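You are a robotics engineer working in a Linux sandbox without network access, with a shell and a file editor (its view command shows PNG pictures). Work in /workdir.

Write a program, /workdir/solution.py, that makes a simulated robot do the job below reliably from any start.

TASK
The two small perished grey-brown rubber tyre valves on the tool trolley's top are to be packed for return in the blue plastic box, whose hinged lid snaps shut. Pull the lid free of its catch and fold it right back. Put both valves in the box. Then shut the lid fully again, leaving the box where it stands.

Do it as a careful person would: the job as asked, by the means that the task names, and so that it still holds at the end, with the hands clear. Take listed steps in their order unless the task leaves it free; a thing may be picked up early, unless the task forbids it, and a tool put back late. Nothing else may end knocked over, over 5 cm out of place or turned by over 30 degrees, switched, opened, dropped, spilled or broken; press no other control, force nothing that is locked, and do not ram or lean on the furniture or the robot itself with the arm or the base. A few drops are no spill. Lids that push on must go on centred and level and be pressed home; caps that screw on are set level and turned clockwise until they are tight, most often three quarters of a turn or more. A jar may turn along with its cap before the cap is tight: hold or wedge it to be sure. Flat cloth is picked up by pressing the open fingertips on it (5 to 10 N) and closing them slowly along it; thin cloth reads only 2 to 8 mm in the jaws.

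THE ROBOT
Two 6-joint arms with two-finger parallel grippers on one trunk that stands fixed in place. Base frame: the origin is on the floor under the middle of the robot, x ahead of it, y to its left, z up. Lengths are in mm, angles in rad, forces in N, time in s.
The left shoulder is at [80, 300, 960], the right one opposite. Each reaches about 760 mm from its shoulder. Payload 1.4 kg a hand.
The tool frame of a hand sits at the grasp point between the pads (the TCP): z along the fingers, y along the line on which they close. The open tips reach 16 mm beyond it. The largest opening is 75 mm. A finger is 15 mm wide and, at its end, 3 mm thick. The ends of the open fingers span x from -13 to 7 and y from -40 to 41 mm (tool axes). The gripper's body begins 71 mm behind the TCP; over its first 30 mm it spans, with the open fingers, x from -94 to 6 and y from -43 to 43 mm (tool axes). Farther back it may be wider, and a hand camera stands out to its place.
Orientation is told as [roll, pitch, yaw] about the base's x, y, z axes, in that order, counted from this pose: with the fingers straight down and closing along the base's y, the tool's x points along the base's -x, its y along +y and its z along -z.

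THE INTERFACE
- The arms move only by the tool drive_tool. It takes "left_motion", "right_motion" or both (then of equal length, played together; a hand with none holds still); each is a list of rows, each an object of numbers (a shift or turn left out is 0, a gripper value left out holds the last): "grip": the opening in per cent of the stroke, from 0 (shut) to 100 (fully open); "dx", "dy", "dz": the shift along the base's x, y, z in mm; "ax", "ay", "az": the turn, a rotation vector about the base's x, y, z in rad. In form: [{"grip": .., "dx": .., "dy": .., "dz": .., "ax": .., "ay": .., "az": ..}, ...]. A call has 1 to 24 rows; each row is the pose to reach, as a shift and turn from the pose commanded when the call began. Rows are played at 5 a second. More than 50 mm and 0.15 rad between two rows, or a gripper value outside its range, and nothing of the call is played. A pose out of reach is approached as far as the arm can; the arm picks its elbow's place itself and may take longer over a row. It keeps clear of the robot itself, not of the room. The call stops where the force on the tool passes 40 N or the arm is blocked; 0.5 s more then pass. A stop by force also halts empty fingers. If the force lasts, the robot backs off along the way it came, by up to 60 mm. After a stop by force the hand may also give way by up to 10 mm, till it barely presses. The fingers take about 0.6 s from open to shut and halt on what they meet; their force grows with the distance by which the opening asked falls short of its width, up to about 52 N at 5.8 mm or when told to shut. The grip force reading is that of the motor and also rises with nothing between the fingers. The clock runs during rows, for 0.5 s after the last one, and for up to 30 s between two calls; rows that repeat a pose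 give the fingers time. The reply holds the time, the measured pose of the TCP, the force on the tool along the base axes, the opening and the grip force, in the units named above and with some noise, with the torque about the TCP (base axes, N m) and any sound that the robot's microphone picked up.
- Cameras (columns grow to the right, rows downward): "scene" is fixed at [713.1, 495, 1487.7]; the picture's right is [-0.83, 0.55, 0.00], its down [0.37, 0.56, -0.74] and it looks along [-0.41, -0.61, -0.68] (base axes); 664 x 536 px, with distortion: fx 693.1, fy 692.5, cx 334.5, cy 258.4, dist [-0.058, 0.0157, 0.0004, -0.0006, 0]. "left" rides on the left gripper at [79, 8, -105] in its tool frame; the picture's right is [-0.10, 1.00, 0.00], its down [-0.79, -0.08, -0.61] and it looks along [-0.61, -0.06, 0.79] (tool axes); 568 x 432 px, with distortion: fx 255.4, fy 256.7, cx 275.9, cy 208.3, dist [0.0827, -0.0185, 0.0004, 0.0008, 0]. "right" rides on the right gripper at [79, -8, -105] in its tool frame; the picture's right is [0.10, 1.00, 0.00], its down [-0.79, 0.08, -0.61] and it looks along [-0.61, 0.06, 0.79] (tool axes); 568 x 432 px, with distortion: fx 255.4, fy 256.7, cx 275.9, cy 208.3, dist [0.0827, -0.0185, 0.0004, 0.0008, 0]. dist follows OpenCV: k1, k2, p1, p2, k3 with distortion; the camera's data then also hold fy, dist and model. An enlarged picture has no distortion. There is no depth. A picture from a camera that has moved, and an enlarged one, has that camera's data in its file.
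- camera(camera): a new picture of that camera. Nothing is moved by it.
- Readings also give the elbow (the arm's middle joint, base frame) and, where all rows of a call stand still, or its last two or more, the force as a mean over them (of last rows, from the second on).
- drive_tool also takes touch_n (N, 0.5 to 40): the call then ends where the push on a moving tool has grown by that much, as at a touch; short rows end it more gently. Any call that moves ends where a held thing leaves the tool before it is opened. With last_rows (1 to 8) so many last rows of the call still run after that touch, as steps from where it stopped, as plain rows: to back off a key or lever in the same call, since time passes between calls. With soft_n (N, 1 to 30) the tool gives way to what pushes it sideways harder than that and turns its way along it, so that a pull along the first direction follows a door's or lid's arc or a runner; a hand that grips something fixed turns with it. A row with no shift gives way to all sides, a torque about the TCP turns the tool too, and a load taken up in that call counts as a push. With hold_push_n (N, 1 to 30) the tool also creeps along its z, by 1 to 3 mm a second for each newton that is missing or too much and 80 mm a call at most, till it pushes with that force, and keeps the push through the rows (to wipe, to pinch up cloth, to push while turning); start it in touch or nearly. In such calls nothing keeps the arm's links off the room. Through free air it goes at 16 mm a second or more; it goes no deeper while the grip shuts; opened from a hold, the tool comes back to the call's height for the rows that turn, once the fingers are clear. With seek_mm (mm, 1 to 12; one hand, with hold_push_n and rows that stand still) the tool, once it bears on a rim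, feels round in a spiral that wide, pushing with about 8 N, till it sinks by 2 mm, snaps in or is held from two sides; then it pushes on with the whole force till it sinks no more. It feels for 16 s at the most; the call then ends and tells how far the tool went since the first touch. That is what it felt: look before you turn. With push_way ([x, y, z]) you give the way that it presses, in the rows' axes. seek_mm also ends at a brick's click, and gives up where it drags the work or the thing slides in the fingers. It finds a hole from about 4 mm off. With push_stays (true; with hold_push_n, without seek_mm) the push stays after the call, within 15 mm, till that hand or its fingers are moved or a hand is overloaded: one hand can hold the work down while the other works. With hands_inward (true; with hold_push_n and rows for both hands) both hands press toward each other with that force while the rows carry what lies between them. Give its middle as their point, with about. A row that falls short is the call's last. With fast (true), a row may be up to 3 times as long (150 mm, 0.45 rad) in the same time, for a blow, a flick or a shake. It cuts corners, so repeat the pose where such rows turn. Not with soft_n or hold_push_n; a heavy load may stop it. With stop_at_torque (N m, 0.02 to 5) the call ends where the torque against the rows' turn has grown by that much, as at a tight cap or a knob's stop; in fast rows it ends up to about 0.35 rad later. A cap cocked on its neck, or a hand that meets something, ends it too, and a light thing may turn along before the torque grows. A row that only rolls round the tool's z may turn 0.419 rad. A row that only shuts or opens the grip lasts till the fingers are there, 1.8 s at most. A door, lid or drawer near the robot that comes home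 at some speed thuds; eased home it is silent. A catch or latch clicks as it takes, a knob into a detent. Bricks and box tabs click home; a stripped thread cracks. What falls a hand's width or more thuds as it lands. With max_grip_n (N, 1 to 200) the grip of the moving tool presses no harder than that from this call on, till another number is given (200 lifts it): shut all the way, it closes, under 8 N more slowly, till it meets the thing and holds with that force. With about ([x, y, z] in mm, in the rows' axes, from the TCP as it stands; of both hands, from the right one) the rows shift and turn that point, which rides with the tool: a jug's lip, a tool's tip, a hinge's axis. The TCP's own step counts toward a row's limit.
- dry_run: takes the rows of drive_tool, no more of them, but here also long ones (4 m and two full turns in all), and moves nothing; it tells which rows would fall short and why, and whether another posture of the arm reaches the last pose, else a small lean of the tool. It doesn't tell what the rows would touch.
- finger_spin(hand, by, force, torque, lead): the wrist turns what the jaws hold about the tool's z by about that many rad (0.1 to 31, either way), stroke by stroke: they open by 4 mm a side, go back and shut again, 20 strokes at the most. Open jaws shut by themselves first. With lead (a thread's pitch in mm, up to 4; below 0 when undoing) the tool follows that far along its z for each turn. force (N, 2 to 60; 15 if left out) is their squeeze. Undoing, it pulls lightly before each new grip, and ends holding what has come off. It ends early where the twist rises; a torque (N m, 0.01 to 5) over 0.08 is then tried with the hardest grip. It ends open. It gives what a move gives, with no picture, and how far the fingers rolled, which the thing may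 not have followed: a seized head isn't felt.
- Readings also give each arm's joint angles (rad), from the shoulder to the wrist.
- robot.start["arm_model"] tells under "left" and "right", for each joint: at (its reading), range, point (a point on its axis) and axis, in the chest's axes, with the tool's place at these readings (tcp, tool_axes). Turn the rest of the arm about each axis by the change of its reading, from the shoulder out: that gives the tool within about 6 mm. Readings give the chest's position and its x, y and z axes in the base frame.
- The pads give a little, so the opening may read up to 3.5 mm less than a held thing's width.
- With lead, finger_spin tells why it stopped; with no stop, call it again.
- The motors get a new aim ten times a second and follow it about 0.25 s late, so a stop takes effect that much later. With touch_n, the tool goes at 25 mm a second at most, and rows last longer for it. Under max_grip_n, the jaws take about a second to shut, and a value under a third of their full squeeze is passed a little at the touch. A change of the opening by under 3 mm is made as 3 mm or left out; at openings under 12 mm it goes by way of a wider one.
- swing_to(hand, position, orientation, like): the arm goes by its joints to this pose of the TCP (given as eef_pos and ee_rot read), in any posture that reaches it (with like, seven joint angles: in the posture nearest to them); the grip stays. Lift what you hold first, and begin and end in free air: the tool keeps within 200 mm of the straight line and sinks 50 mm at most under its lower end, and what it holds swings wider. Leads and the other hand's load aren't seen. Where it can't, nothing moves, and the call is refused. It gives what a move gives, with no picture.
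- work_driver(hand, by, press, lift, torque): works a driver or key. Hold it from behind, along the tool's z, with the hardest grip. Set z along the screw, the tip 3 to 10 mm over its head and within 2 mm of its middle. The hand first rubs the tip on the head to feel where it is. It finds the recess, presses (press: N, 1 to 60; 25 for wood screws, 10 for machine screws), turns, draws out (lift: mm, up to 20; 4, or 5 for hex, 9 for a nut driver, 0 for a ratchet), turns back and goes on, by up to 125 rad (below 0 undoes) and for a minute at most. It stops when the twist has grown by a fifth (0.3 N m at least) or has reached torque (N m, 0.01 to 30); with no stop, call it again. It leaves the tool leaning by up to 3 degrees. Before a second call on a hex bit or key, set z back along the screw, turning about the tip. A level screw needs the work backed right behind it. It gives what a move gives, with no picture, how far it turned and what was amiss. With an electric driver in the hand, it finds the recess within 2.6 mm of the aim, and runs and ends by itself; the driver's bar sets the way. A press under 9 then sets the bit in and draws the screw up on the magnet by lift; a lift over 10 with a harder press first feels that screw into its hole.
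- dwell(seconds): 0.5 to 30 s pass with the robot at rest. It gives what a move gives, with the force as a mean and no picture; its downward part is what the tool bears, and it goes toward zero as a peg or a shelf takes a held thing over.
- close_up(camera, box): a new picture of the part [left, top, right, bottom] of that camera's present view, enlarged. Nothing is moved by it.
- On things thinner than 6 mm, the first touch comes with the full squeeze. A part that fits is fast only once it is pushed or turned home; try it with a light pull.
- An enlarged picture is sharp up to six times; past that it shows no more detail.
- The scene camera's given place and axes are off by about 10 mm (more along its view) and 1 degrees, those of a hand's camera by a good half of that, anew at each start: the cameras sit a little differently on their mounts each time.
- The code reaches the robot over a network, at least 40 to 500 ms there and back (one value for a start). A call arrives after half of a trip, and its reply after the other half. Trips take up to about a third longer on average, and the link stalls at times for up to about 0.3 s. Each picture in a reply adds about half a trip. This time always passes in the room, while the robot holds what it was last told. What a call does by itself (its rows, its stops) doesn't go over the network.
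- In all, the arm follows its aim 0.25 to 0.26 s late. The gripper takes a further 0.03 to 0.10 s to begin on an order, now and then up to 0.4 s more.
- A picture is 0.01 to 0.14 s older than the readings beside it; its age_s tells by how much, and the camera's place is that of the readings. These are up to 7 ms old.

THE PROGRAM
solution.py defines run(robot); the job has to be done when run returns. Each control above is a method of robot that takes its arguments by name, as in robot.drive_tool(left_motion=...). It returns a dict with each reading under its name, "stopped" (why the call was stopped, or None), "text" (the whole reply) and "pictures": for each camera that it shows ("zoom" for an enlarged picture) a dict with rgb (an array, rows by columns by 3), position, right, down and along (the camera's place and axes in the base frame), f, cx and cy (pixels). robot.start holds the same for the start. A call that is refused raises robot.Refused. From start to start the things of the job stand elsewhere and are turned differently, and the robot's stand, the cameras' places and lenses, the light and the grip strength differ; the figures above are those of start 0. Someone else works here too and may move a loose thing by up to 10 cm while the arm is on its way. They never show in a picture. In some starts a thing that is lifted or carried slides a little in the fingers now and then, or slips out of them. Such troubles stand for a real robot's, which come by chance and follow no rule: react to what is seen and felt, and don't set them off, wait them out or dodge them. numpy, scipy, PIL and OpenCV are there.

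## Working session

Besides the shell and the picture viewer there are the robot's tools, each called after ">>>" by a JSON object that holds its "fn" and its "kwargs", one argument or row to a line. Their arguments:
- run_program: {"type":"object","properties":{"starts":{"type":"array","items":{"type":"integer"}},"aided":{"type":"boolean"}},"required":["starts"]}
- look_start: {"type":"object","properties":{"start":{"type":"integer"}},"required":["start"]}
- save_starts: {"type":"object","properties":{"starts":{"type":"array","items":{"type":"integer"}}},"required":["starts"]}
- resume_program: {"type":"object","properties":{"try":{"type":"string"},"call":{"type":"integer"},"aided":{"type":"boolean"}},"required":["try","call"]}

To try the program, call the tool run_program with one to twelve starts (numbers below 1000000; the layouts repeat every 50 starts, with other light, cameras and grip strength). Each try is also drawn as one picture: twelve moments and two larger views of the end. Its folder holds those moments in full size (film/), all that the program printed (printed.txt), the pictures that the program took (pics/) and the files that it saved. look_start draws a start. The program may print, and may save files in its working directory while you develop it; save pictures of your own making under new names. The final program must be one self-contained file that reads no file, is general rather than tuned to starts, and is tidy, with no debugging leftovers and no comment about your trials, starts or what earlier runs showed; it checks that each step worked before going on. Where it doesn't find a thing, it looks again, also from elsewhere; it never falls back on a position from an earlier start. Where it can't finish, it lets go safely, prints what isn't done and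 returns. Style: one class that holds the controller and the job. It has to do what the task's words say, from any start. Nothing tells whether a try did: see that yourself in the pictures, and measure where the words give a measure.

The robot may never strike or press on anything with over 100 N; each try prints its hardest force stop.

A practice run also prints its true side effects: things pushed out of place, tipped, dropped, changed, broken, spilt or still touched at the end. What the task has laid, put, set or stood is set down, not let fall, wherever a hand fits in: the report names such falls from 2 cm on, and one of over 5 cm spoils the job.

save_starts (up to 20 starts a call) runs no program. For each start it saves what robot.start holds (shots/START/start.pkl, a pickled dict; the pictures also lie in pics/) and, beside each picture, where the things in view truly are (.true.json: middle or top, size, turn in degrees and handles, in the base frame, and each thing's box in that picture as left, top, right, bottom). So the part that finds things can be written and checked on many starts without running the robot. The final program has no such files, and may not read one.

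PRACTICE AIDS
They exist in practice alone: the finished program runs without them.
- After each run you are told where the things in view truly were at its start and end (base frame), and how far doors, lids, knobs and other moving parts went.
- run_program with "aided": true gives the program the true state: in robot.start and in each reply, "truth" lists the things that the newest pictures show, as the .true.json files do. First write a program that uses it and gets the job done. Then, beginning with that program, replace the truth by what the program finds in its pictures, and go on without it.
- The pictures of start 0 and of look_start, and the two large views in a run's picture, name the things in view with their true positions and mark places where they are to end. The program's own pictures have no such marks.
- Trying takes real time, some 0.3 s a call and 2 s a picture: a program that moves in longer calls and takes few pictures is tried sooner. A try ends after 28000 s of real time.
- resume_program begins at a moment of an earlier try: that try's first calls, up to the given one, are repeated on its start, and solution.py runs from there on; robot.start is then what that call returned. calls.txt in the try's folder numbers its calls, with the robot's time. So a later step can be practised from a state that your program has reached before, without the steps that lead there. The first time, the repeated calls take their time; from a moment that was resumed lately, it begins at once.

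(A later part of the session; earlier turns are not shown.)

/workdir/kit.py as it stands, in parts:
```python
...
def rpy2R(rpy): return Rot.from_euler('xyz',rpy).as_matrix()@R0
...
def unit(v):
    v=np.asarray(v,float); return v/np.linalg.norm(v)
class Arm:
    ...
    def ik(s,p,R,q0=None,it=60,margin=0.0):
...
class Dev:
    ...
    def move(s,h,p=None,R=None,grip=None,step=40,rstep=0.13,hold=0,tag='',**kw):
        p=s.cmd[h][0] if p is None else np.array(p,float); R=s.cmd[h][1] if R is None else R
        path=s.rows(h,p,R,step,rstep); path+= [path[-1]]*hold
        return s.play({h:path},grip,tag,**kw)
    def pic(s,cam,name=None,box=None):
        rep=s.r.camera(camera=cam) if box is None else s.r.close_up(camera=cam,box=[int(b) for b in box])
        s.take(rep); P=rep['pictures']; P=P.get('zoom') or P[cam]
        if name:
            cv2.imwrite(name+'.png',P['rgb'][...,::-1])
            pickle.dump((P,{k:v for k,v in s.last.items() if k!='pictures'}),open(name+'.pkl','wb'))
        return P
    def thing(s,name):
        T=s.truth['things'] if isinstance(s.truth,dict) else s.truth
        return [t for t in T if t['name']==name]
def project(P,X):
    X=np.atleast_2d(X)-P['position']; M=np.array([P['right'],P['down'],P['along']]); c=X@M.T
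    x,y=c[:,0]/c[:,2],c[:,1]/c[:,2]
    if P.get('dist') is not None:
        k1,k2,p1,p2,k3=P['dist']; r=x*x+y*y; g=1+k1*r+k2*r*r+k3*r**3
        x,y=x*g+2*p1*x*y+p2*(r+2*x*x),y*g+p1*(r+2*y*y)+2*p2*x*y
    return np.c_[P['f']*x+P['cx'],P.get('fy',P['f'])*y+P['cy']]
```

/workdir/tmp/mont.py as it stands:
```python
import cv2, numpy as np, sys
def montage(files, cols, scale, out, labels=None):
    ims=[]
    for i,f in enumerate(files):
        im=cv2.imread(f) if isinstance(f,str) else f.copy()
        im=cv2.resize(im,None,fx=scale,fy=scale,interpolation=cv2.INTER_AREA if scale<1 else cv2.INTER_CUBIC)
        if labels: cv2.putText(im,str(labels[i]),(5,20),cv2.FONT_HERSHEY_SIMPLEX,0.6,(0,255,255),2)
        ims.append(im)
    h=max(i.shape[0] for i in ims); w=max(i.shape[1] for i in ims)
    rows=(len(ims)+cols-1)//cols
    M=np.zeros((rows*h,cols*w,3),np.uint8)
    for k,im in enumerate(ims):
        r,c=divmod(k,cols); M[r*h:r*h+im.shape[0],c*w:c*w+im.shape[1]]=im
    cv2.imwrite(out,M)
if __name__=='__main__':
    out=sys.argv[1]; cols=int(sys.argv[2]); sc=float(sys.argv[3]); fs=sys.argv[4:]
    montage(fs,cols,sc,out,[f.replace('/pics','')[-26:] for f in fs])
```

View /workdir/tmp/m0.png

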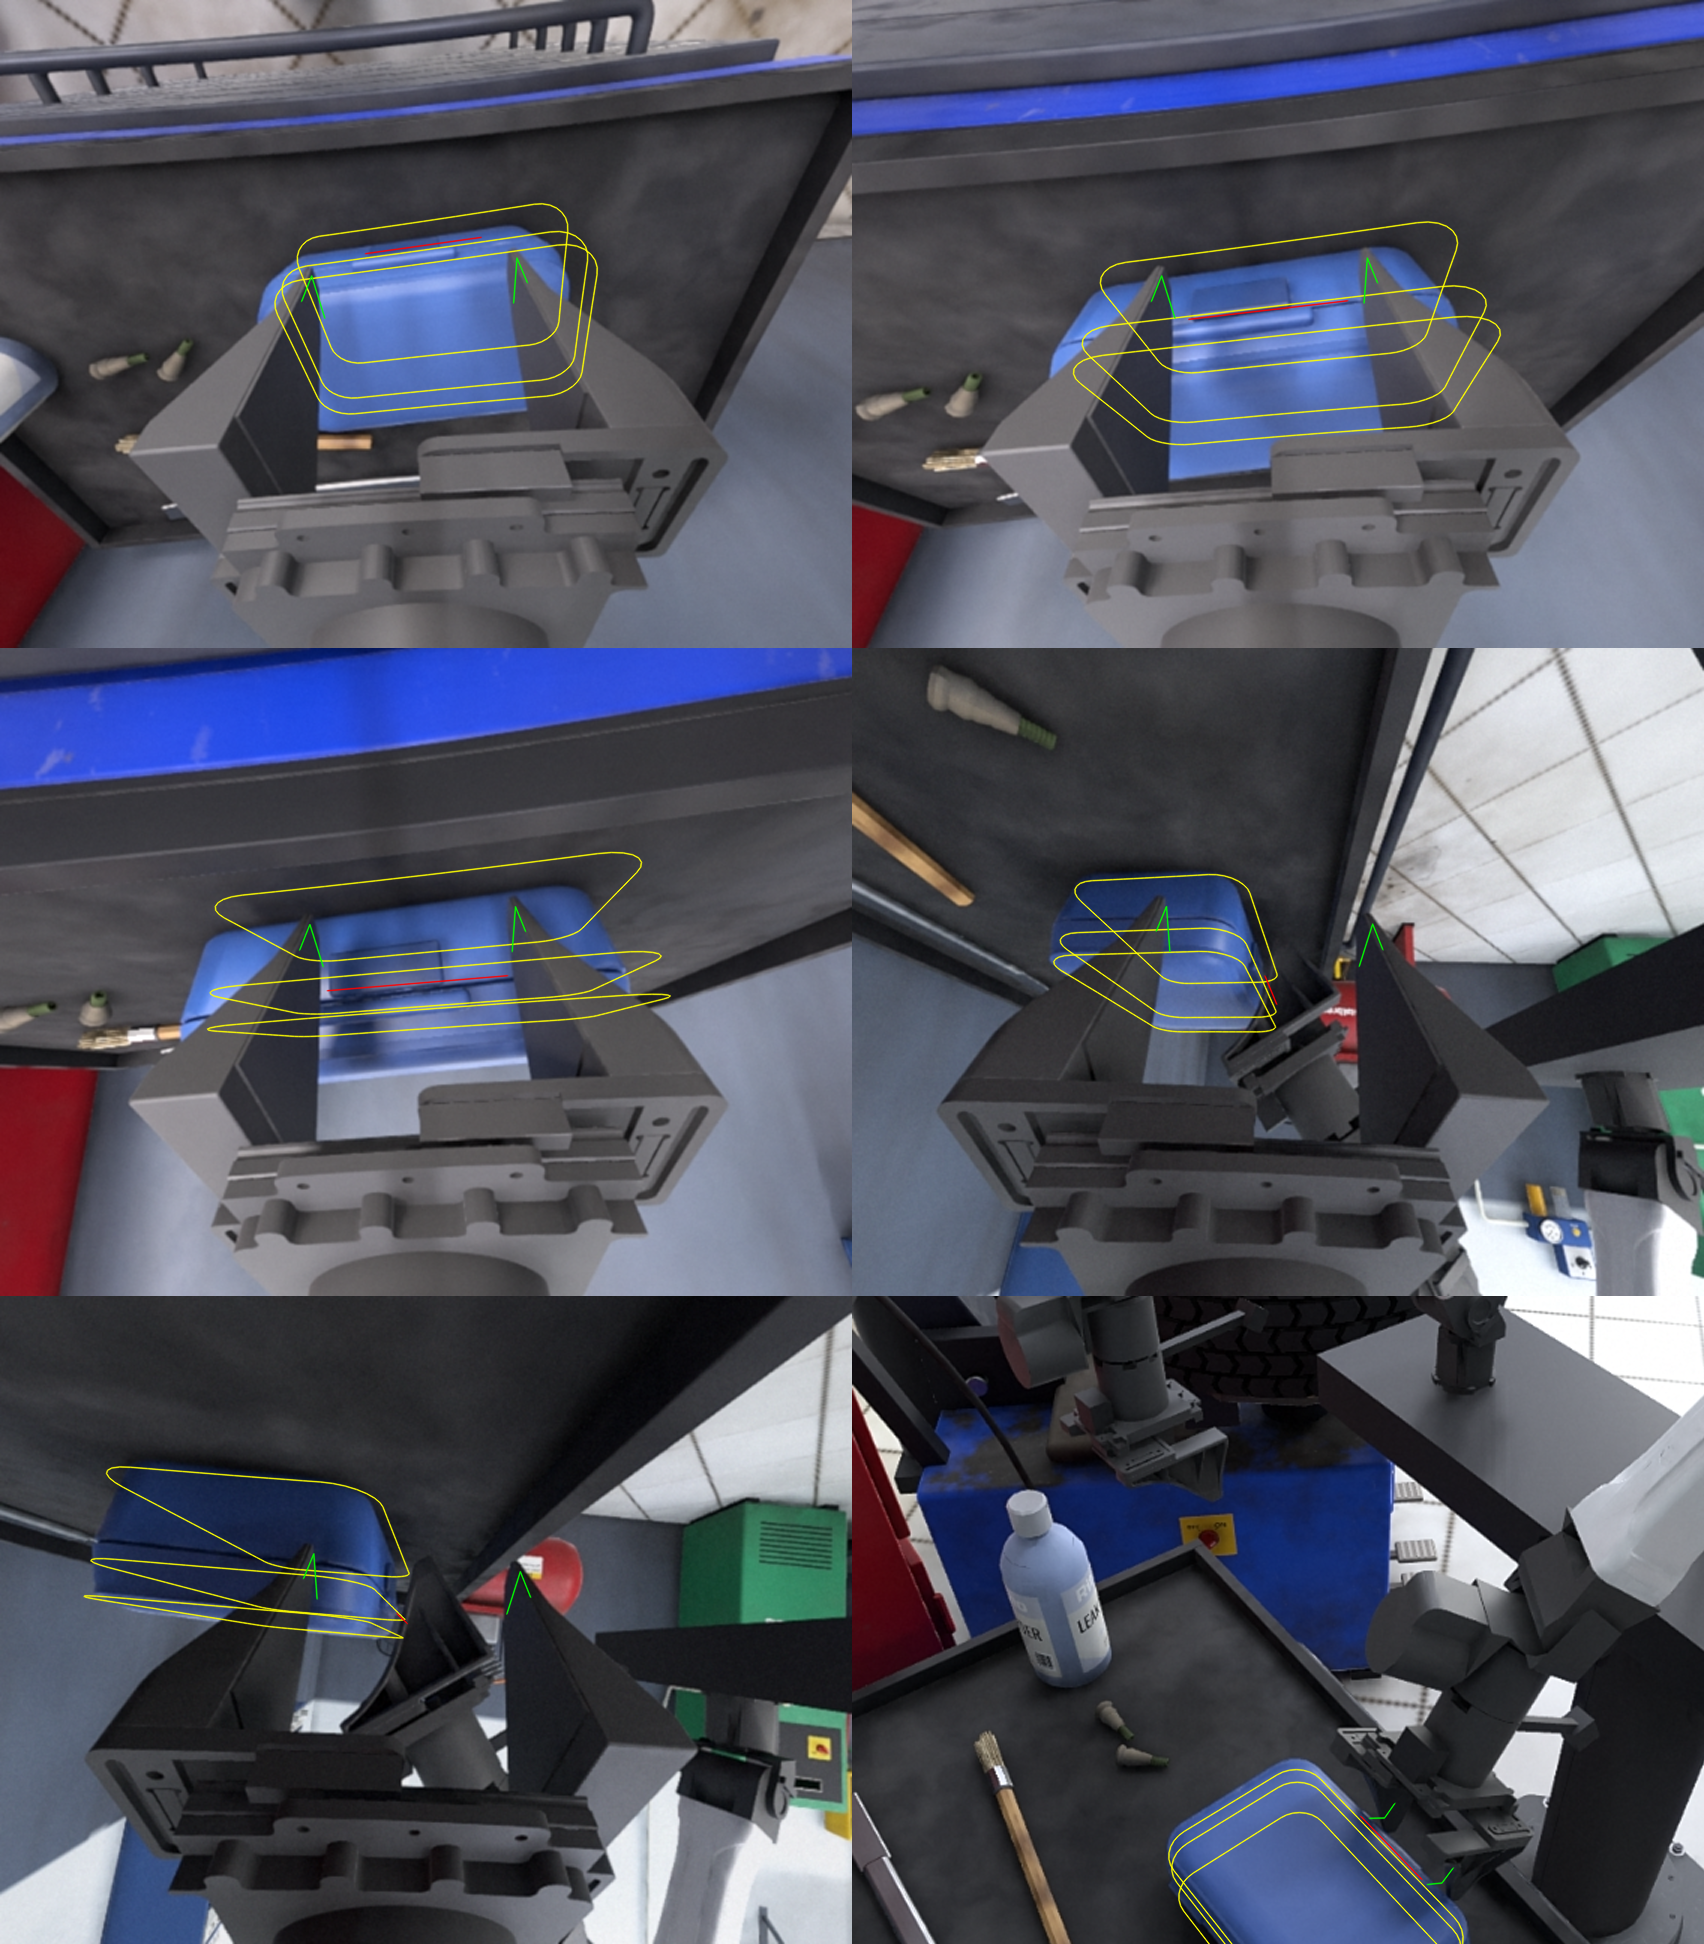

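```bash
cd /workdir; cat >> kit.py <<'E'
def frame(z,x):
    z=unit(z); x=unit(np.array(x,float)-z*np.dot(x,z)); return np.c_[x,np.cross(z,x),z]
def status(d):
    for t in d.thing('lunch box')+d.thing('lunch box lid'):
        print('      ',t['name'],t['centre'],{k:t[k] for k in('yaw','tilt','now','handles') if k in t})
E
cat > solution.py <<'E'
import sys; sys.path.insert(0,'/workdir')
from kit import *
def run(robot):
    d=Dev(robot)
    lid=d.thing('lunch box lid')[0]; h=np.array(lid['handles'][0])
    th=np.radians(70); R=frame([np.sin(th),0,-np.cos(th)],[0,1,0])
    d.move('left',[380,300,960],rpy2R([0,0,0]))
    d.move('left',h+[-50,0,100],R,grip=40)
    d.move('left',h+[-45,0,15],R)
    d.move('right',[380,-200,980],rpy2R([0,0,0]))
    d.move('right',h+[-20,-200,60],rpy2R([0,-0.5,1.4]))
    d.move('right',h+[-10,-150,10],rpy2R([0,-0.8,1.57]))
    P=d.pic('right','r2'); u=project(P,h)[0]; d.pic('right','r2z',[u[0]-60,u[1]-45,u[0]+60,u[1]+45])
    P=d.pic('left','a4')
E
python3 - <<'E'
import sys; sys.path.insert(0,'/workdir')
from kit import *
d=pickle.load(open('/workdir/shots/5/start.pkl','rb'))
A={h:Arm(d['arm_model'][h]) for h in('left','right')}
h=np.array([471,113,820.]);th=np.radians(70); R=frame([np.sin(th),0,-np.cos(th)],[0,1,0])
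for a,p,r in [('left',h+[-50,0,100],R),('left',h+[-45,0,15],R),('left',h+[-10,0,5],R)]:
    q,e=A[a].ik(p,r); print(a,np.round(q,2),round(e,1))
E
```

```text
left [ 0.85  0.28  2.46 -0.66  2.35 -1.2 ] 0.0
left [ 0.83  0.65  2.46 -1.04  2.34 -1.21] 0.0
left [ 0.76  0.73  2.35 -1.05  2.27 -1.26] 0.0
```

>>> {"fn": "run_program", "kwargs": {
  "starts": [5],
  "aided": true
}}

```text
start 5: the program ran to its end; ended at 14 s after 9 calls; force stops 0; side effects: none; picture: runs/005_start5/film.png
truly, at the start (base frame, mm): lunch box lid middle [540.0, 117.0, 837.0], turned to -0.0 degrees (shut 0.0, open 105.0); perished snap-in valve middle [573.0, -100.0, 779.0], turned -133.0 degrees; perished snap-in valve middle [573.0, -149.0, 779.0], turned -172.0 degrees; leak finder bottle middle [570.0, -245.0, 865.0], turned -110.0 degrees; lunch box middle [543.0, 117.0, 791.0], turned -87.0 degrees; sockets drawer middle [538.0, 45.0, 676.0], slid to 0.0 (shut 0.0, open 349.0); paste brush middle [693.0, -73.0, 778.0], turned -98.0 degrees; spanners drawer middle [538.0, 45.0, 601.0], slid to 0.0 (shut 0.0, open 349.0)
truly, at the end (base frame, mm): lunch box lid middle [540.0, 117.0, 837.0], turned to -0.0 degrees (shut 0.0, open 105.0); perished snap-in valve middle [573.0, -100.0, 779.0], turned -133.0 degrees; perished snap-in valve middle [573.0, -149.0, 779.0], turned -172.0 degrees; lunch box middle [543.0, 117.0, 791.0], turned -87.0 degrees; sockets drawer middle [538.0, 45.0, 676.0], slid to 0.0 (shut 0.0, open 349.0); leak finder bottle middle [570.0, -245.0, 865.0], turned -110.0 degrees; paste brush middle [693.0, -73.0, 778.0], turned -98.0 degrees; spanners drawer middle [538.0, 45.0, 601.0], slid to 0.0 (shut 0.0, open 349.0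); valves drawer middle [531.0, 45.0, 510.0], slid to 0.0 (shut 0.0, open 349.0); long tyre lever middle [790.0, 45.0, 777.0], turned -88.0 degrees; fitting trolley middle [623.0, 45.0, 395.0], turned -90.0 degrees
truly, parts that move: lunch box lid turns from 0 (shut) to 105 (open) degrees: -0 at the start, -0 to -0 on the way, -0 at the end; sockets drawer slides from 0 (shut) to 349 (open) mm: 0 at the start, 0 to 0 on the way, 0 at the end; spanners drawer slides from 0 (shut) to 349 (open) mm: 0 at the start, 0 to 0 on the way, 0 at the end; valves drawer slides from 0 (shut) to 349 (open) mm: 0 at the start, 0 to 0 on the way, 0 at the end
[1]  t=1.1 left pos [377.8 299.7 955.4] err [-2.2 -0.3 -4.6] roterr [-0.1  0.7  0. ] F [2.4, 0.4, -0.6] T [-0.02, -0.03, 0.0] gap 75.1 gf 0.0 stop None
     ["left joints allow a turn about the tool's z of: [2.094, -2.094]"]
[2]  t=4.9 left pos [422.2 114.5 923.8] err [1.2 1.5 3.8] roterr [-0.7 -0.6  0.6] F [-0.7, 1.3, 3.2] T [0.04, 0.02, 0.01] gap 30.3 gf 0.0 stop None
     ["left joints allow a turn about the tool's z of: [0.698, -3.316]"]
[3]  t=6.3 left pos [425.2 115.  837. ] err [-0.8  2.   2. ] roterr [-0.5 -0.2  0.3] F [-2.4, 1.4, 4.9] T [0.05, 0.07, 0.14] gap 30.3 gf 0.0 stop None
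     ["left joints allow a turn about the tool's z of: [0.698, -3.316]"]
[4]  t=7.9 right pos [ 379.8 -200.1  976.8] err [-0.2 -0.1 -3.2] roterr [-0.2  0.3  0.4] F [-4.8, -1.8, -2.7] T [0.07, -0.04, 0.08] gap 75.1 gf 0.0 stop None
     ["right joints allow a turn about the tool's z of: [1.745, -2.443]"]
[5]  t=11.1 right pos [452.3 -89.4 885.6] err [ 1.3 -2.4  5.6] roterr [ 0.  -0.8 -0.4] F [0.8, -0.8, 1.8] T [-0.05, 0.07, -0.08] gap 75.1 gf 0.1 stop None
     ["right joints allow a turn about the tool's z of: [3.142, -1.047]"]
[6]  t=12.5 right pos [461.4 -36.9 836.1] err [0.4 0.1 6.1] roterr [-0.2 -0.4 -0.2] F [-0.8, -1.3, 1.5] T [-0.08, 0.05, -0.04] gap 75.1 gf 0.0 stop None
     ["right joints allow a turn about the tool's z of: [3.142, -1.047]"]
```

```bash
cd /workdir/runs/005_start5; python3 ../../tmp/mont.py ../../tmp/m0.png 2 1.3 r2.png r2z.png a4.png film/11*.png
```

```text
(no output)
```

View /workdir/tmp/m0.png

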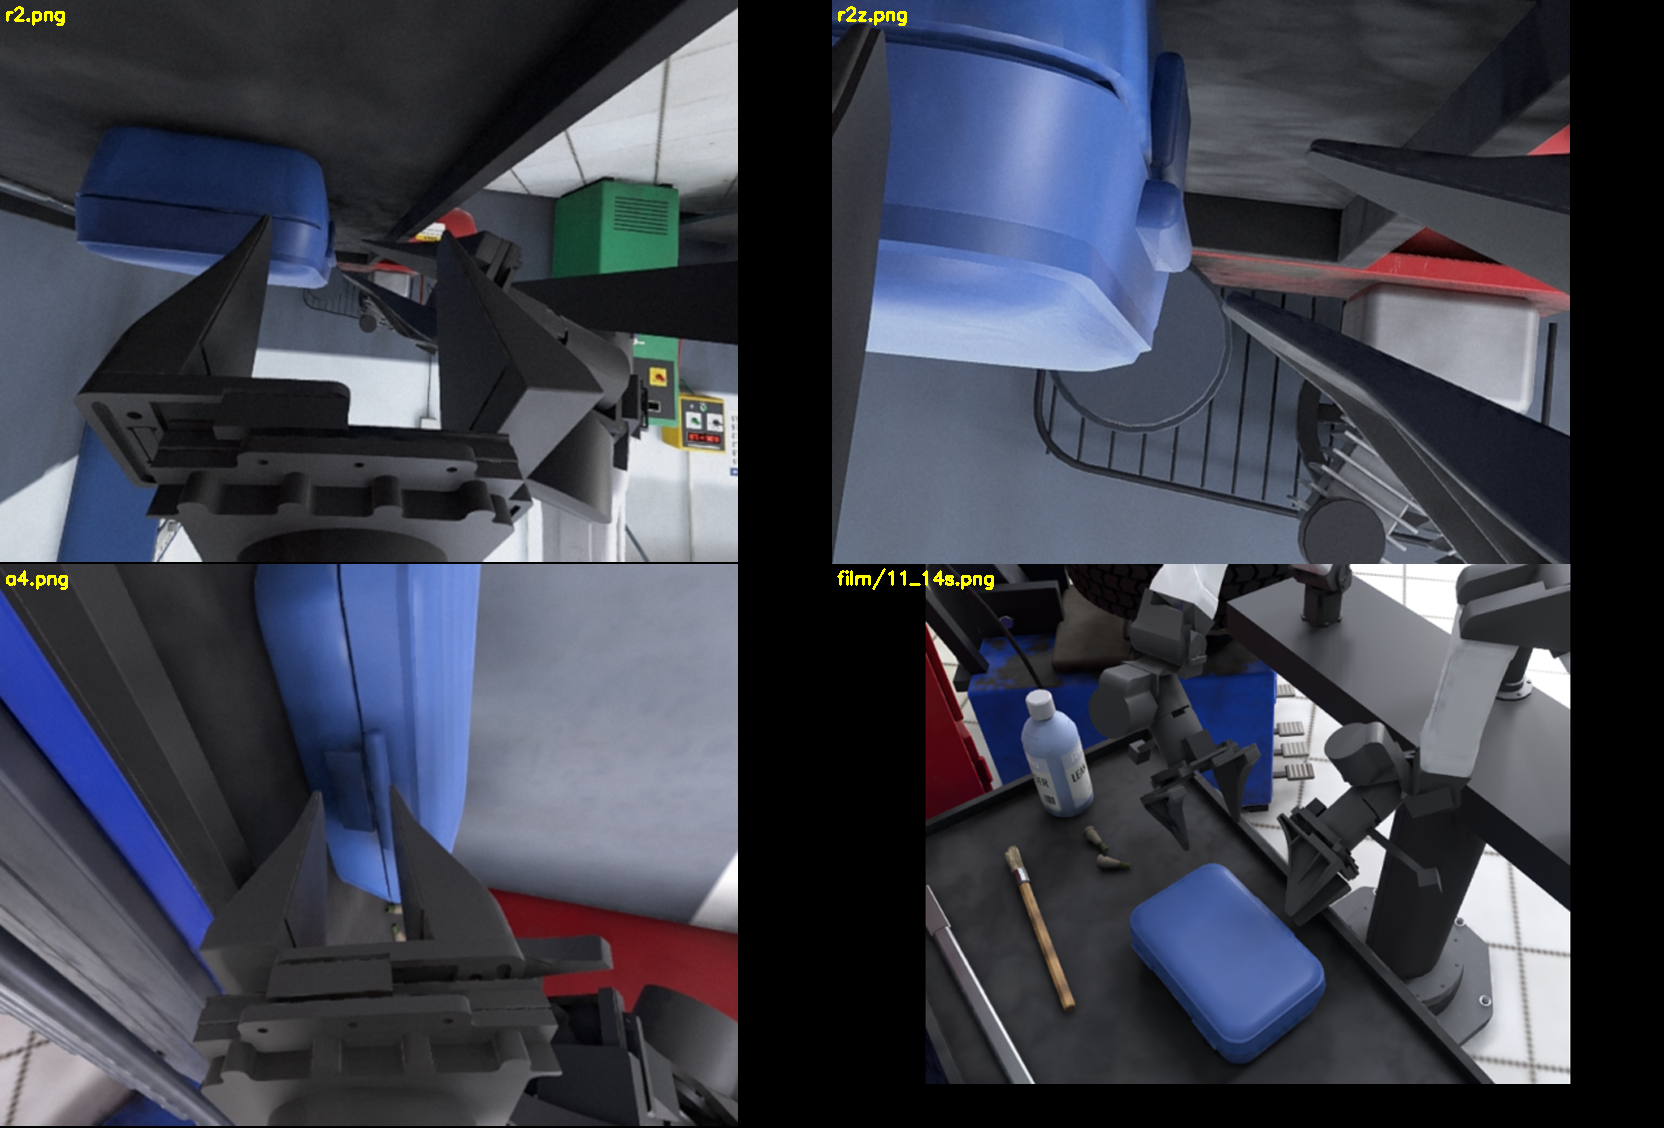

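```bash
cd /workdir; cat > solution.py <<'E'
import sys; sys.path.insert(0,'/workdir')
from kit import *
def run(robot):
    d=Dev(robot)
    h=np.array([471,113,820.])
    P=d.pic('right'); u=project(P,h)[0]; B=[u[0]-60,u[1]-45,u[0]+60,u[1]+45]
    p=d.cmd['left'][0]
    d.move('left',p+[5,0,-14],grip=0,hold=2)
    d.pic('right','z0',B); status(d)
    d.move('left',p+[21,0,-14],step=3)
    d.pic('right','z1',B); status(d)
    for k in range(4):
        d.move('left',p+[21,0,-14+8*(k+1)],step=3)
        d.pic('right','z%d'%(k+2),B); d.pic('scene'); status(d)
E
```

```text
(no output)
```

>>> {"fn": "resume_program", "kwargs": {
  "try": "runs/005_start5",
  "call": 9,
  "aided": true
}}

```text
start 5: the program ran to its end; ended at 28 s after 17 calls; force stops 0; side effects: lunch box lid is still touched; picture: runs/006_start5/film.png
truly, at the start (base frame, mm): lunch box lid middle [540.0, 117.0, 837.0], turned to -0.0 degrees (shut 0.0, open 105.0); perished snap-in valve middle [573.0, -100.0, 779.0], turned -133.0 degrees; perished snap-in valve middle [573.0, -149.0, 779.0], turned -172.0 degrees; leak finder bottle middle [570.0, -245.0, 865.0], turned -110.0 degrees; lunch box middle [543.0, 117.0, 791.0], turned -87.0 degrees; sockets drawer middle [538.0, 45.0, 676.0], slid to 0.0 (shut 0.0, open 349.0); paste brush middle [693.0, -73.0, 778.0], turned -98.0 degrees; spanners drawer middle [538.0, 45.0, 601.0], slid to 0.0 (shut 0.0, open 349.0)
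truly, at the end (base frame, mm): lunch box lid middle [545.0, 117.0, 841.0], turned to 0.0 degrees (shut 0.0, open 105.0); perished snap-in valve middle [573.0, -100.0, 779.0], turned -133.0 degrees; perished snap-in valve middle [573.0, -149.0, 779.0], turned -172.0 degrees; lunch box middle [545.0, 117.0, 795.0], turned -87.0 degrees; sockets drawer middle [538.0, 45.0, 676.0], slid to 0.0 (shut 0.0, open 349.0); leak finder bottle middle [570.0, -245.0, 865.0], turned -110.0 degrees; paste brush middle [693.0, -73.0, 778.0], turned -98.0 degrees; spanners drawer middle [538.0, 45.0, 601.0], slid to 0.0 (shut 0.0, open 349.0); valves drawer middle [531.0, 45.0, 510.0], slid to 0.0 (shut 0.0, open 349.0); long tyre lever middle [790.0, 45.0, 777.0], turned -88.0 degrees; fitting trolley middle [623.0, 45.0, 395.0], turned -90.0 degrees
truly, parts that move: lunch box lid turns from 0 (shut) to 105 (open) degrees: -0 at the start, -0 to -0 on the way, 0 at the end; sockets drawer slides from 0 (shut) to 349 (open) mm: 0 at the start, 0 to 0 on the way, 0 at the end; spanners drawer slides from 0 (shut) to 349 (open) mm: 0 at the start, 0 to 0 on the way, 0 at the end; valves drawer slides from 0 (shut) to 349 (open) mm: 0 at the start, 0 to 0 on the way, 0 at the end; air tools drawer slides from 0 (shut) to 349 (open) mm: 0 at the start, 0 to 0 on the way, 0 at the end
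[2]  t=15.8 left pos [429.9 113.8 823. ] err [-0.1 -1.3  0. ] roterr [0.2 0.4 0.1] F [-2.0, 0.4, 3.7] T [0.01, 0.06, 0.03] gap 0.0 gf 43.6 stop None
     ["left joints allow a turn about the tool's z of: [0.698, -3.316]"]
       lunch box [543.0, 117.0, 791.0] {'yaw': -87.0, 'tilt': 0}
       lunch box lid [540.0, 117.0, 837.0] {'now': -0.0, 'handles': [[471.0, 113.0, 820.0]]}
[4]  t=18.3 left pos [445.9 113.1 824. ] err [-0.1 -2.   1. ] roterr [ 0.  -0.4 -0.1] F [-2.9, 1.4, 2.9] T [-0.07, -0.06, 0.07] gap 0.0 gf 44.2 stop None
     ["left joints allow a turn about the tool's z of: [0.698, -3.316]"]
       lunch box [543.0, 117.0, 792.0] {'yaw': -87.0, 'tilt': 0}
       lunch box lid [541.0, 117.0, 837.0] {'now': -0.0, 'handles': [[471.0, 113.0, 821.0]]}
[6]  t=20.2 left pos [445.4 113.6 825.3] err [-0.6 -1.5 -5.7] roterr [ 0.6  0.2 -0.1] F [0.5, -1.5, -5.1] T [-0.05, -0.09, 0.05] gap 0.0 gf 43.8 stop None
     ["left joints allow a turn about the tool's z of: [0.698, -3.316]"]
       lunch box [543.0, 117.0, 792.0] {'yaw': -87.0, 'tilt': 0}
       lunch box lid [541.0, 117.0, 837.0] {'now': -0.0, 'handles': [[471.0, 113.0, 821.0]]}
[9]  t=22.6 left pos [445.8 113.2 832.2] err [-0.2 -1.9 -6.8] roterr [ 0.8  0.3 -0.1] F [2.5, -2.1, -4.1] T [-0.03, -0.08, 0.04] gap 0.0 gf 43.7 stop None
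     ["left joints allow a turn about the tool's z of: [0.698, -3.316]"]
       lunch box [544.0, 117.0, 792.0] {'yaw': -87.0, 'tilt': 0}
       lunch box lid [541.0, 117.0, 837.0] {'now': -0.0, 'handles': [[472.0, 113.0, 821.0]]}
[12]  t=25.0 left pos [444.5 114.  836.2] err [ -1.5  -1.1 -10.8] roterr [ 1.4  1.1 -0.5] F [0.9, -1.4, -3.9] T [-0.03, -0.05, 0.07] gap 0.0 gf 43.5 stop None
     ["left joints allow a turn about the tool's z of: [0.698, -3.316]"]
       lunch box [544.0, 117.0, 792.0] {'yaw': -87.0, 'tilt': 0}
       lunch box lid [542.0, 117.0, 837.0] {'now': 0.0, 'handles': [[472.0, 114.0, 821.0]]}
[15]  t=27.3 left pos [444.9 113.4 843.5] err [ -1.1  -1.7 -11.5] roterr [ 1.3  1.2 -0.5] F [1.1, -2.3, -4.2] T [-0.06, -0.06, 0.04] gap 0.0 gf 43.8 stop None
     ["left joints allow a turn about the tool's z of: [0.698, -3.316]"]
       lunch box [545.0, 117.0, 795.0] {'yaw': -87.0, 'tilt': 3}
       lunch box lid [545.0, 117.0, 841.0] {'now': 0.0, 'handles': [[475.0, 113.0, 828.0]]}
```

```bash
cd /workdir/runs/006_start5; python3 ../../tmp/mont.py ../../tmp/m0.png 3 1.0 z?.png
```

```text
(no output)
```

View /workdir/tmp/m0.png

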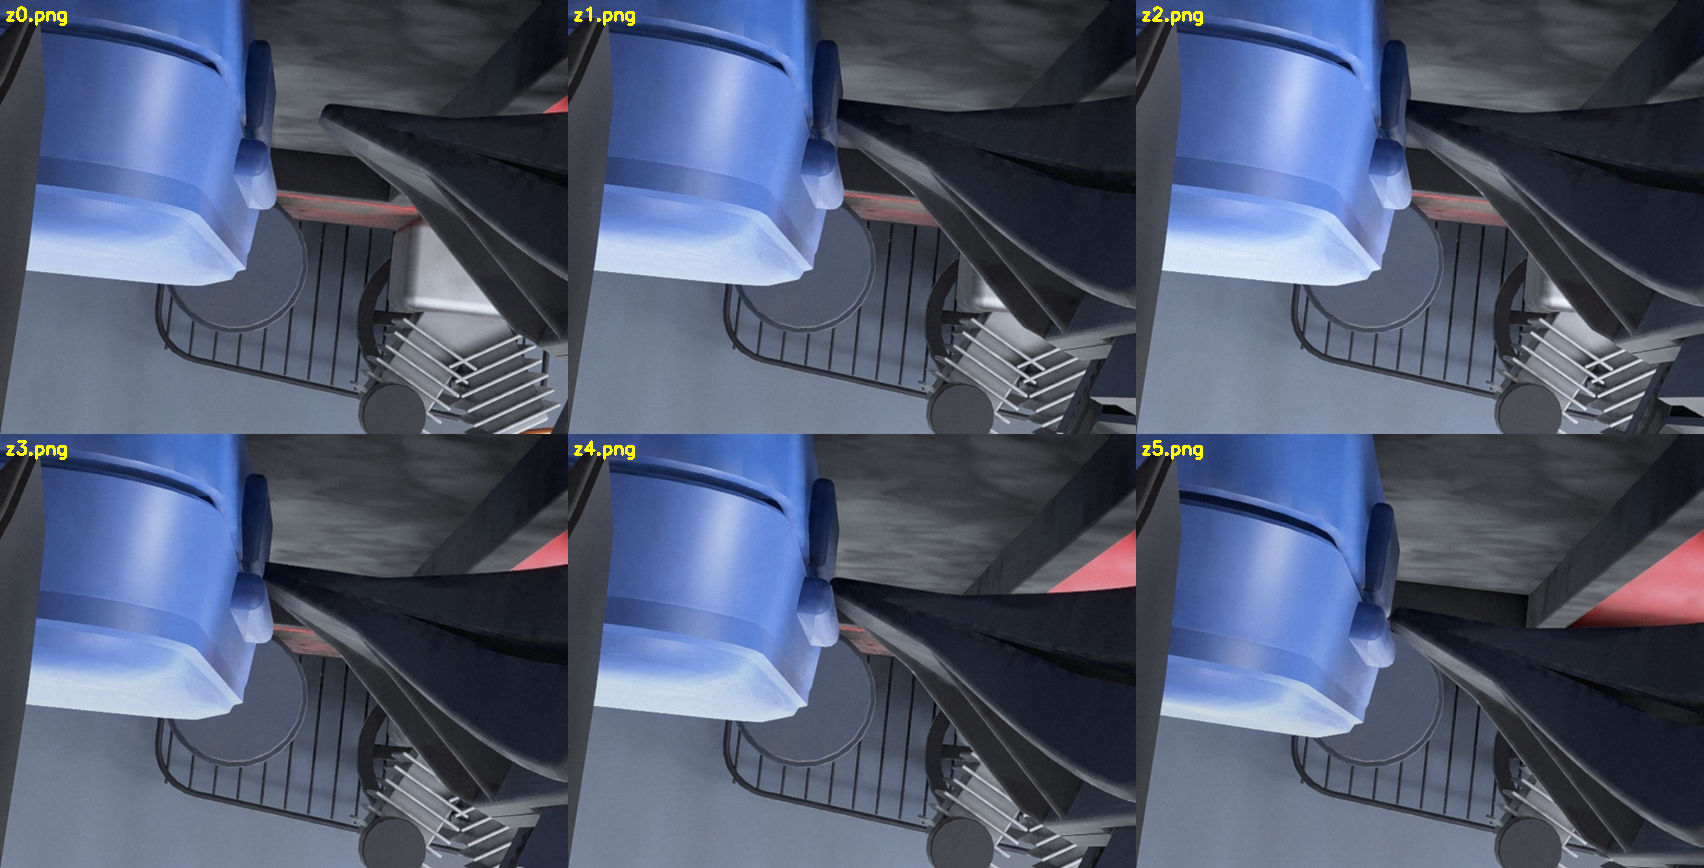

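```bash
cd /workdir; cat > solution.py <<'E'
import sys; sys.path.insert(0,'/workdir')
from kit import *
def run(robot):
    d=Dev(robot,False)
    lid=d.thing('lunch box lid')[0]; h=np.array(lid['handles'][0]); c=np.array(d.thing('lunch box')[0]['centre'])
    d.move('left',[380,300,980])
    d.move('left',[250,450,1000],rpy2R([0,-0.4,0.6]))
    P=d.pic('scene','s'); u=project(P,c+[0,0,15])[0]
    r=135*P['f']/np.linalg.norm(c-P['position'])
    d.pic('scene','sz',[u[0]-r,u[1]-r*.8,u[0]+r,u[1]+r*.8])
    u=project(P,h)[0]; r=55
    d.pic('scene','sh',[u[0]-r,u[1]-r*.8,u[0]+r,u[1]+r*.8])
E
```

```text
(no output)
```

>>> {"fn": "run_program", "kwargs": {
  "starts": [6,13,16,1],
  "aided": true
}}

```text
start 6: the program ran to its end; ended at 4 s after 5 calls; force stops 0; side effects: none; picture: runs/007_start6/film.png
truly, at the start (base frame, mm): lunch box lid middle [518.0, 156.0, 837.0], turned to -0.0 degrees (shut 0.0, open 105.0); perished snap-in valve middle [523.0, -150.0, 779.0], turned -133.0 degrees; perished snap-in valve middle [523.0, -199.0, 779.0], turned -172.0 degrees; leak finder bottle middle [520.0, -295.0, 865.0], turned -110.0 degrees; lunch box middle [517.0, 154.0, 791.0], turned 151.0 degrees; paste brush middle [643.0, -123.0, 778.0], turned -98.0 degrees; sockets drawer middle [488.0, -5.0, 676.0], slid to 0.0 (shut 0.0, open 349.0); spanners drawer middle [488.0, -5.0, 601.0], slid to 0.0 (shut 0.0, open 349.0)
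truly, at the end (base frame, mm): lunch box lid middle [518.0, 156.0, 837.0], turned to -0.0 degrees (shut 0.0, open 105.0); perished snap-in valve middle [523.0, -150.0, 779.0], turned -133.0 degrees; perished snap-in valve middle [523.0, -199.0, 779.0], turned -172.0 degrees; leak finder bottle middle [520.0, -295.0, 865.0], turned -110.0 degrees; paste brush middle [643.0, -123.0, 778.0], turned -98.0 degrees; sockets drawer middle [488.0, -5.0, 676.0], slid to 0.0 (shut 0.0, open 349.0); spanners drawer middle [488.0, -5.0, 601.0], slid to 0.0 (shut 0.0, open 349.0)
truly, parts that move: lunch box lid turns from 0 (shut) to 105 (open) degrees: -0 at the start, -0 to -0 on the way, -0 at the end; sockets drawer slides from 0 (shut) to 349 (open) mm: 0 at the start, 0 to 0 on the way, 0 at the end; spanners drawer slides from 0 (shut) to 349 (open) mm: 0 at the start, 0 to 0 on the way, 0 at the end

start 13: the program ran to its end; ended at 5 s after 5 calls; force stops 0; side effects: none; picture: runs/007_start13/film.png
truly, at the start (base frame, mm): lunch box lid middle [401.0, 55.0, 837.0], turned to -0.0 degrees (shut 0.0, open 105.0); perished snap-in valve middle [473.0, -150.0, 779.0], turned -133.0 degrees; perished snap-in valve middle [473.0, -199.0, 779.0], turned -172.0 degrees; leak finder bottle middle [470.0, -295.0, 865.0], turned -110.0 degrees; lunch box middle [403.0, 54.0, 791.0], turned -118.0 degrees; paste brush middle [593.0, -123.0, 778.0], turned -98.0 degrees; sockets drawer middle [438.0, -5.0, 676.0], slid to 0.0 (shut 0.0, open 349.0); spanners drawer middle [438.0, -5.0, 601.0], slid to 0.0 (shut 0.0, open 349.0); long tyre lever middle [690.0, -5.0, 777.0], turned -88.0 degrees
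truly, at the end (base frame, mm): lunch box lid middle [401.0, 55.0, 837.0], turned to -0.0 degrees (shut 0.0, open 105.0); perished snap-in valve middle [473.0, -150.0, 779.0], turned -133.0 degrees; perished snap-in valve middle [473.0, -199.0, 779.0], turned -172.0 degrees; leak finder bottle middle [470.0, -295.0, 865.0], turned -110.0 degrees; paste brush middle [593.0, -123.0, 778.0], turned -98.0 degrees; lunch box middle [403.0, 54.0, 791.0], turned -118.0 degrees; sockets drawer middle [438.0, -5.0, 676.0], slid to 0.0 (shut 0.0, open 349.0); spanners drawer middle [438.0, -5.0, 601.0], slid to 0.0 (shut 0.0, open 349.0)
truly, parts that move: lunch box lid turns from 0 (shut) to 105 (open) degrees: -0 at the start, -0 to -0 on the way, -0 at the end; sockets drawer slides from 0 (shut) to 349 (open) mm: 0 at the start, 0 to 0 on the way, 0 at the end; spanners drawer slides from 0 (shut) to 349 (open) mm: 0 at the start, 0 to 0 on the way, 0 at the end

start 16: the program ran to its end; ended at 5 s after 5 calls; force stops 0; side effects: none; picture: runs/007_start16/film.png
truly, at the start (base frame, mm): lunch box lid middle [463.0, 110.0, 837.0], turned to -0.0 degrees (shut 0.0, open 105.0); perished snap-in valve middle [473.0, -50.0, 779.0], turned -133.0 degrees; perished snap-in valve middle [473.0, -99.0, 779.0], turned -172.0 degrees; leak finder bottle middle [470.0, -195.0, 865.0], turned -110.0 degrees; lunch box middle [460.0, 110.0, 791.0], turned 95.0 degrees; sockets drawer middle [438.0, 95.0, 676.0], slid to 0.0 (shut 0.0, open 349.0); paste brush middle [593.0, -23.0, 778.0], turned -98.0 degrees; spanners drawer middle [438.0, 95.0, 601.0], slid to 0.0 (shut 0.0, open 349.0); long tyre lever middle [690.0, 95.0, 777.0],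 turned -88.0 degrees; fire hose door middle [551.0, -584.0, 1152.0], turned to 0.0 degrees (shut 0.0, open 70.0); valves drawer middle [431.0, 95.0, 510.0], slid to 0.0 (shut 0.0, open 349.0)
truly, at the end (base frame, mm): lunch box lid middle [463.0, 110.0, 837.0], turned to -0.0 degrees (shut 0.0, open 105.0); perished snap-in valve middle [473.0, -50.0, 779.0], turned -133.0 degrees; perished snap-in valve middle [473.0, -99.0, 779.0], turned -172.0 degrees; leak finder bottle middle [470.0, -195.0, 865.0], turned -110.0 degrees; paste brush middle [593.0, -23.0, 778.0], turned -98.0 degrees; fire hose door middle [551.0, -584.0, 1152.0], turned to 0.0 degrees (shut 0.0, open 70.0); lunch box middle [460.0, 110.0, 791.0], turned 95.0 degrees
truly, parts that move: lunch box lid turns from 0 (shut) to 105 (open) degrees: -0 at the start, -0 to -0 on the way, -0 at the end; sockets drawer slides from 0 (shut) to 349 (open) mm: 0 at the start, 0 to 0 on the way, 0 at the end; spanners drawer slides from 0 (shut) to 349 (open) mm: 0 at the start, 0 to 0 on the way, 0 at the end; fire hose door turns from 0 (shut) to 70 (open) degrees: 0 at the start, 0 to 0 on the way, 0 at the end; valves drawer slides from 0 (shut) to 349 (open) mm: 0 at the start, 0 to 0 on the way, 0 at the end

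start 1: the program ran to its end; ended at 3 s after 5 calls; force stops 0; side effects: none; picture: runs/007_start1/film.png
truly, at the start (base frame, mm): lunch box lid middle [452.0, 83.0, 837.0], turned to -0.0 degrees (shut 0.0, open 105.0); perished snap-in valve middle [523.0, -150.0, 779.0], turned -133.0 degrees; perished snap-in valve middle [523.0, -199.0, 779.0], turned -172.0 degrees; leak finder bottle middle [520.0, -295.0, 865.0], turned -110.0 degrees; lunch box middle [454.0, 84.0, 791.0], turned -63.0 degrees; paste brush middle [643.0, -123.0, 778.0], turned -98.0 degrees; fire hose nozzle middle [670.0, -515.0, 975.0], turned -90.0 degrees; sockets drawer middle [488.0, -5.0, 676.0], slid to 0.0 (shut 0.0, open 349.0); spanners drawer middle [488.0, -5.0, 601.0], slid to 0.0 (shut 0.0, open 349.0)
truly, at the end (base frame, mm): lunch box lid middle [452.0, 83.0, 837.0], turned to -0.0 degrees (shut 0.0, open 105.0); perished snap-in valve middle [523.0, -150.0, 779.0], turned -133.0 degrees; perished snap-in valve middle [523.0, -199.0, 779.0], turned -172.0 degrees; leak finder bottle middle [520.0, -295.0, 865.0], turned -110.0 degrees; paste brush middle [643.0, -123.0, 778.0], turned -98.0 degrees; fire hose nozzle middle [670.0, -515.0, 975.0], turned -90.0 degrees; sockets drawer middle [488.0, -5.0, 676.0], slid to 0.0 (shut 0.0, open 349.0); lunch box middle [454.0, 84.0, 791.0], turned -63.0 degrees; spanners drawer middle [488.0, -5.0, 601.0], slid to 0.0 (shut 0.0, open 349.0)
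truly, parts that move: lunch box lid turns from 0 (shut) to 105 (open) degrees: -0 at the start, -0 to -0 on the way, -0 at the end; sockets drawer slides from 0 (shut) to 349 (open) mm: 0 at the start, 0 to 0 on the way, 0 at the end; spanners drawer slides from 0 (shut) to 349 (open) mm: 0 at the start, 0 to 0 on the way, 0 at the end
```

```bash
cd /workdir/runs; python3 ../tmp/mont.py ../tmp/m0.png 2 1.3 007_start6/sz.png 007_start13/sz.png 007_start16/sz.png 007_start1/sz.png; cat 007_start6/pics/*zoom.json
```

```text
{"position": [703.4, 507.9, 1487.5], "right": [-0.8484, 0.5294, 0.0], "down": [0.3785, 0.6065, -0.6992], "along": [-0.3702, -0.5932, -0.7149], "f": 1950.9, "cx": 408.4, "cy": -219.9, "age_s": 0.029}{"position": [703.4, 507.9, 1487.5], "right": [-0.8484, 0.5294, 0.0], "down": [0.3785, 0.6065, -0.6992], "along": [-0.3702, -0.5932, -0.7149], "f": 3844.6, "cx": 473.2, "cy": -999.5, "age_s": 0.018}
```

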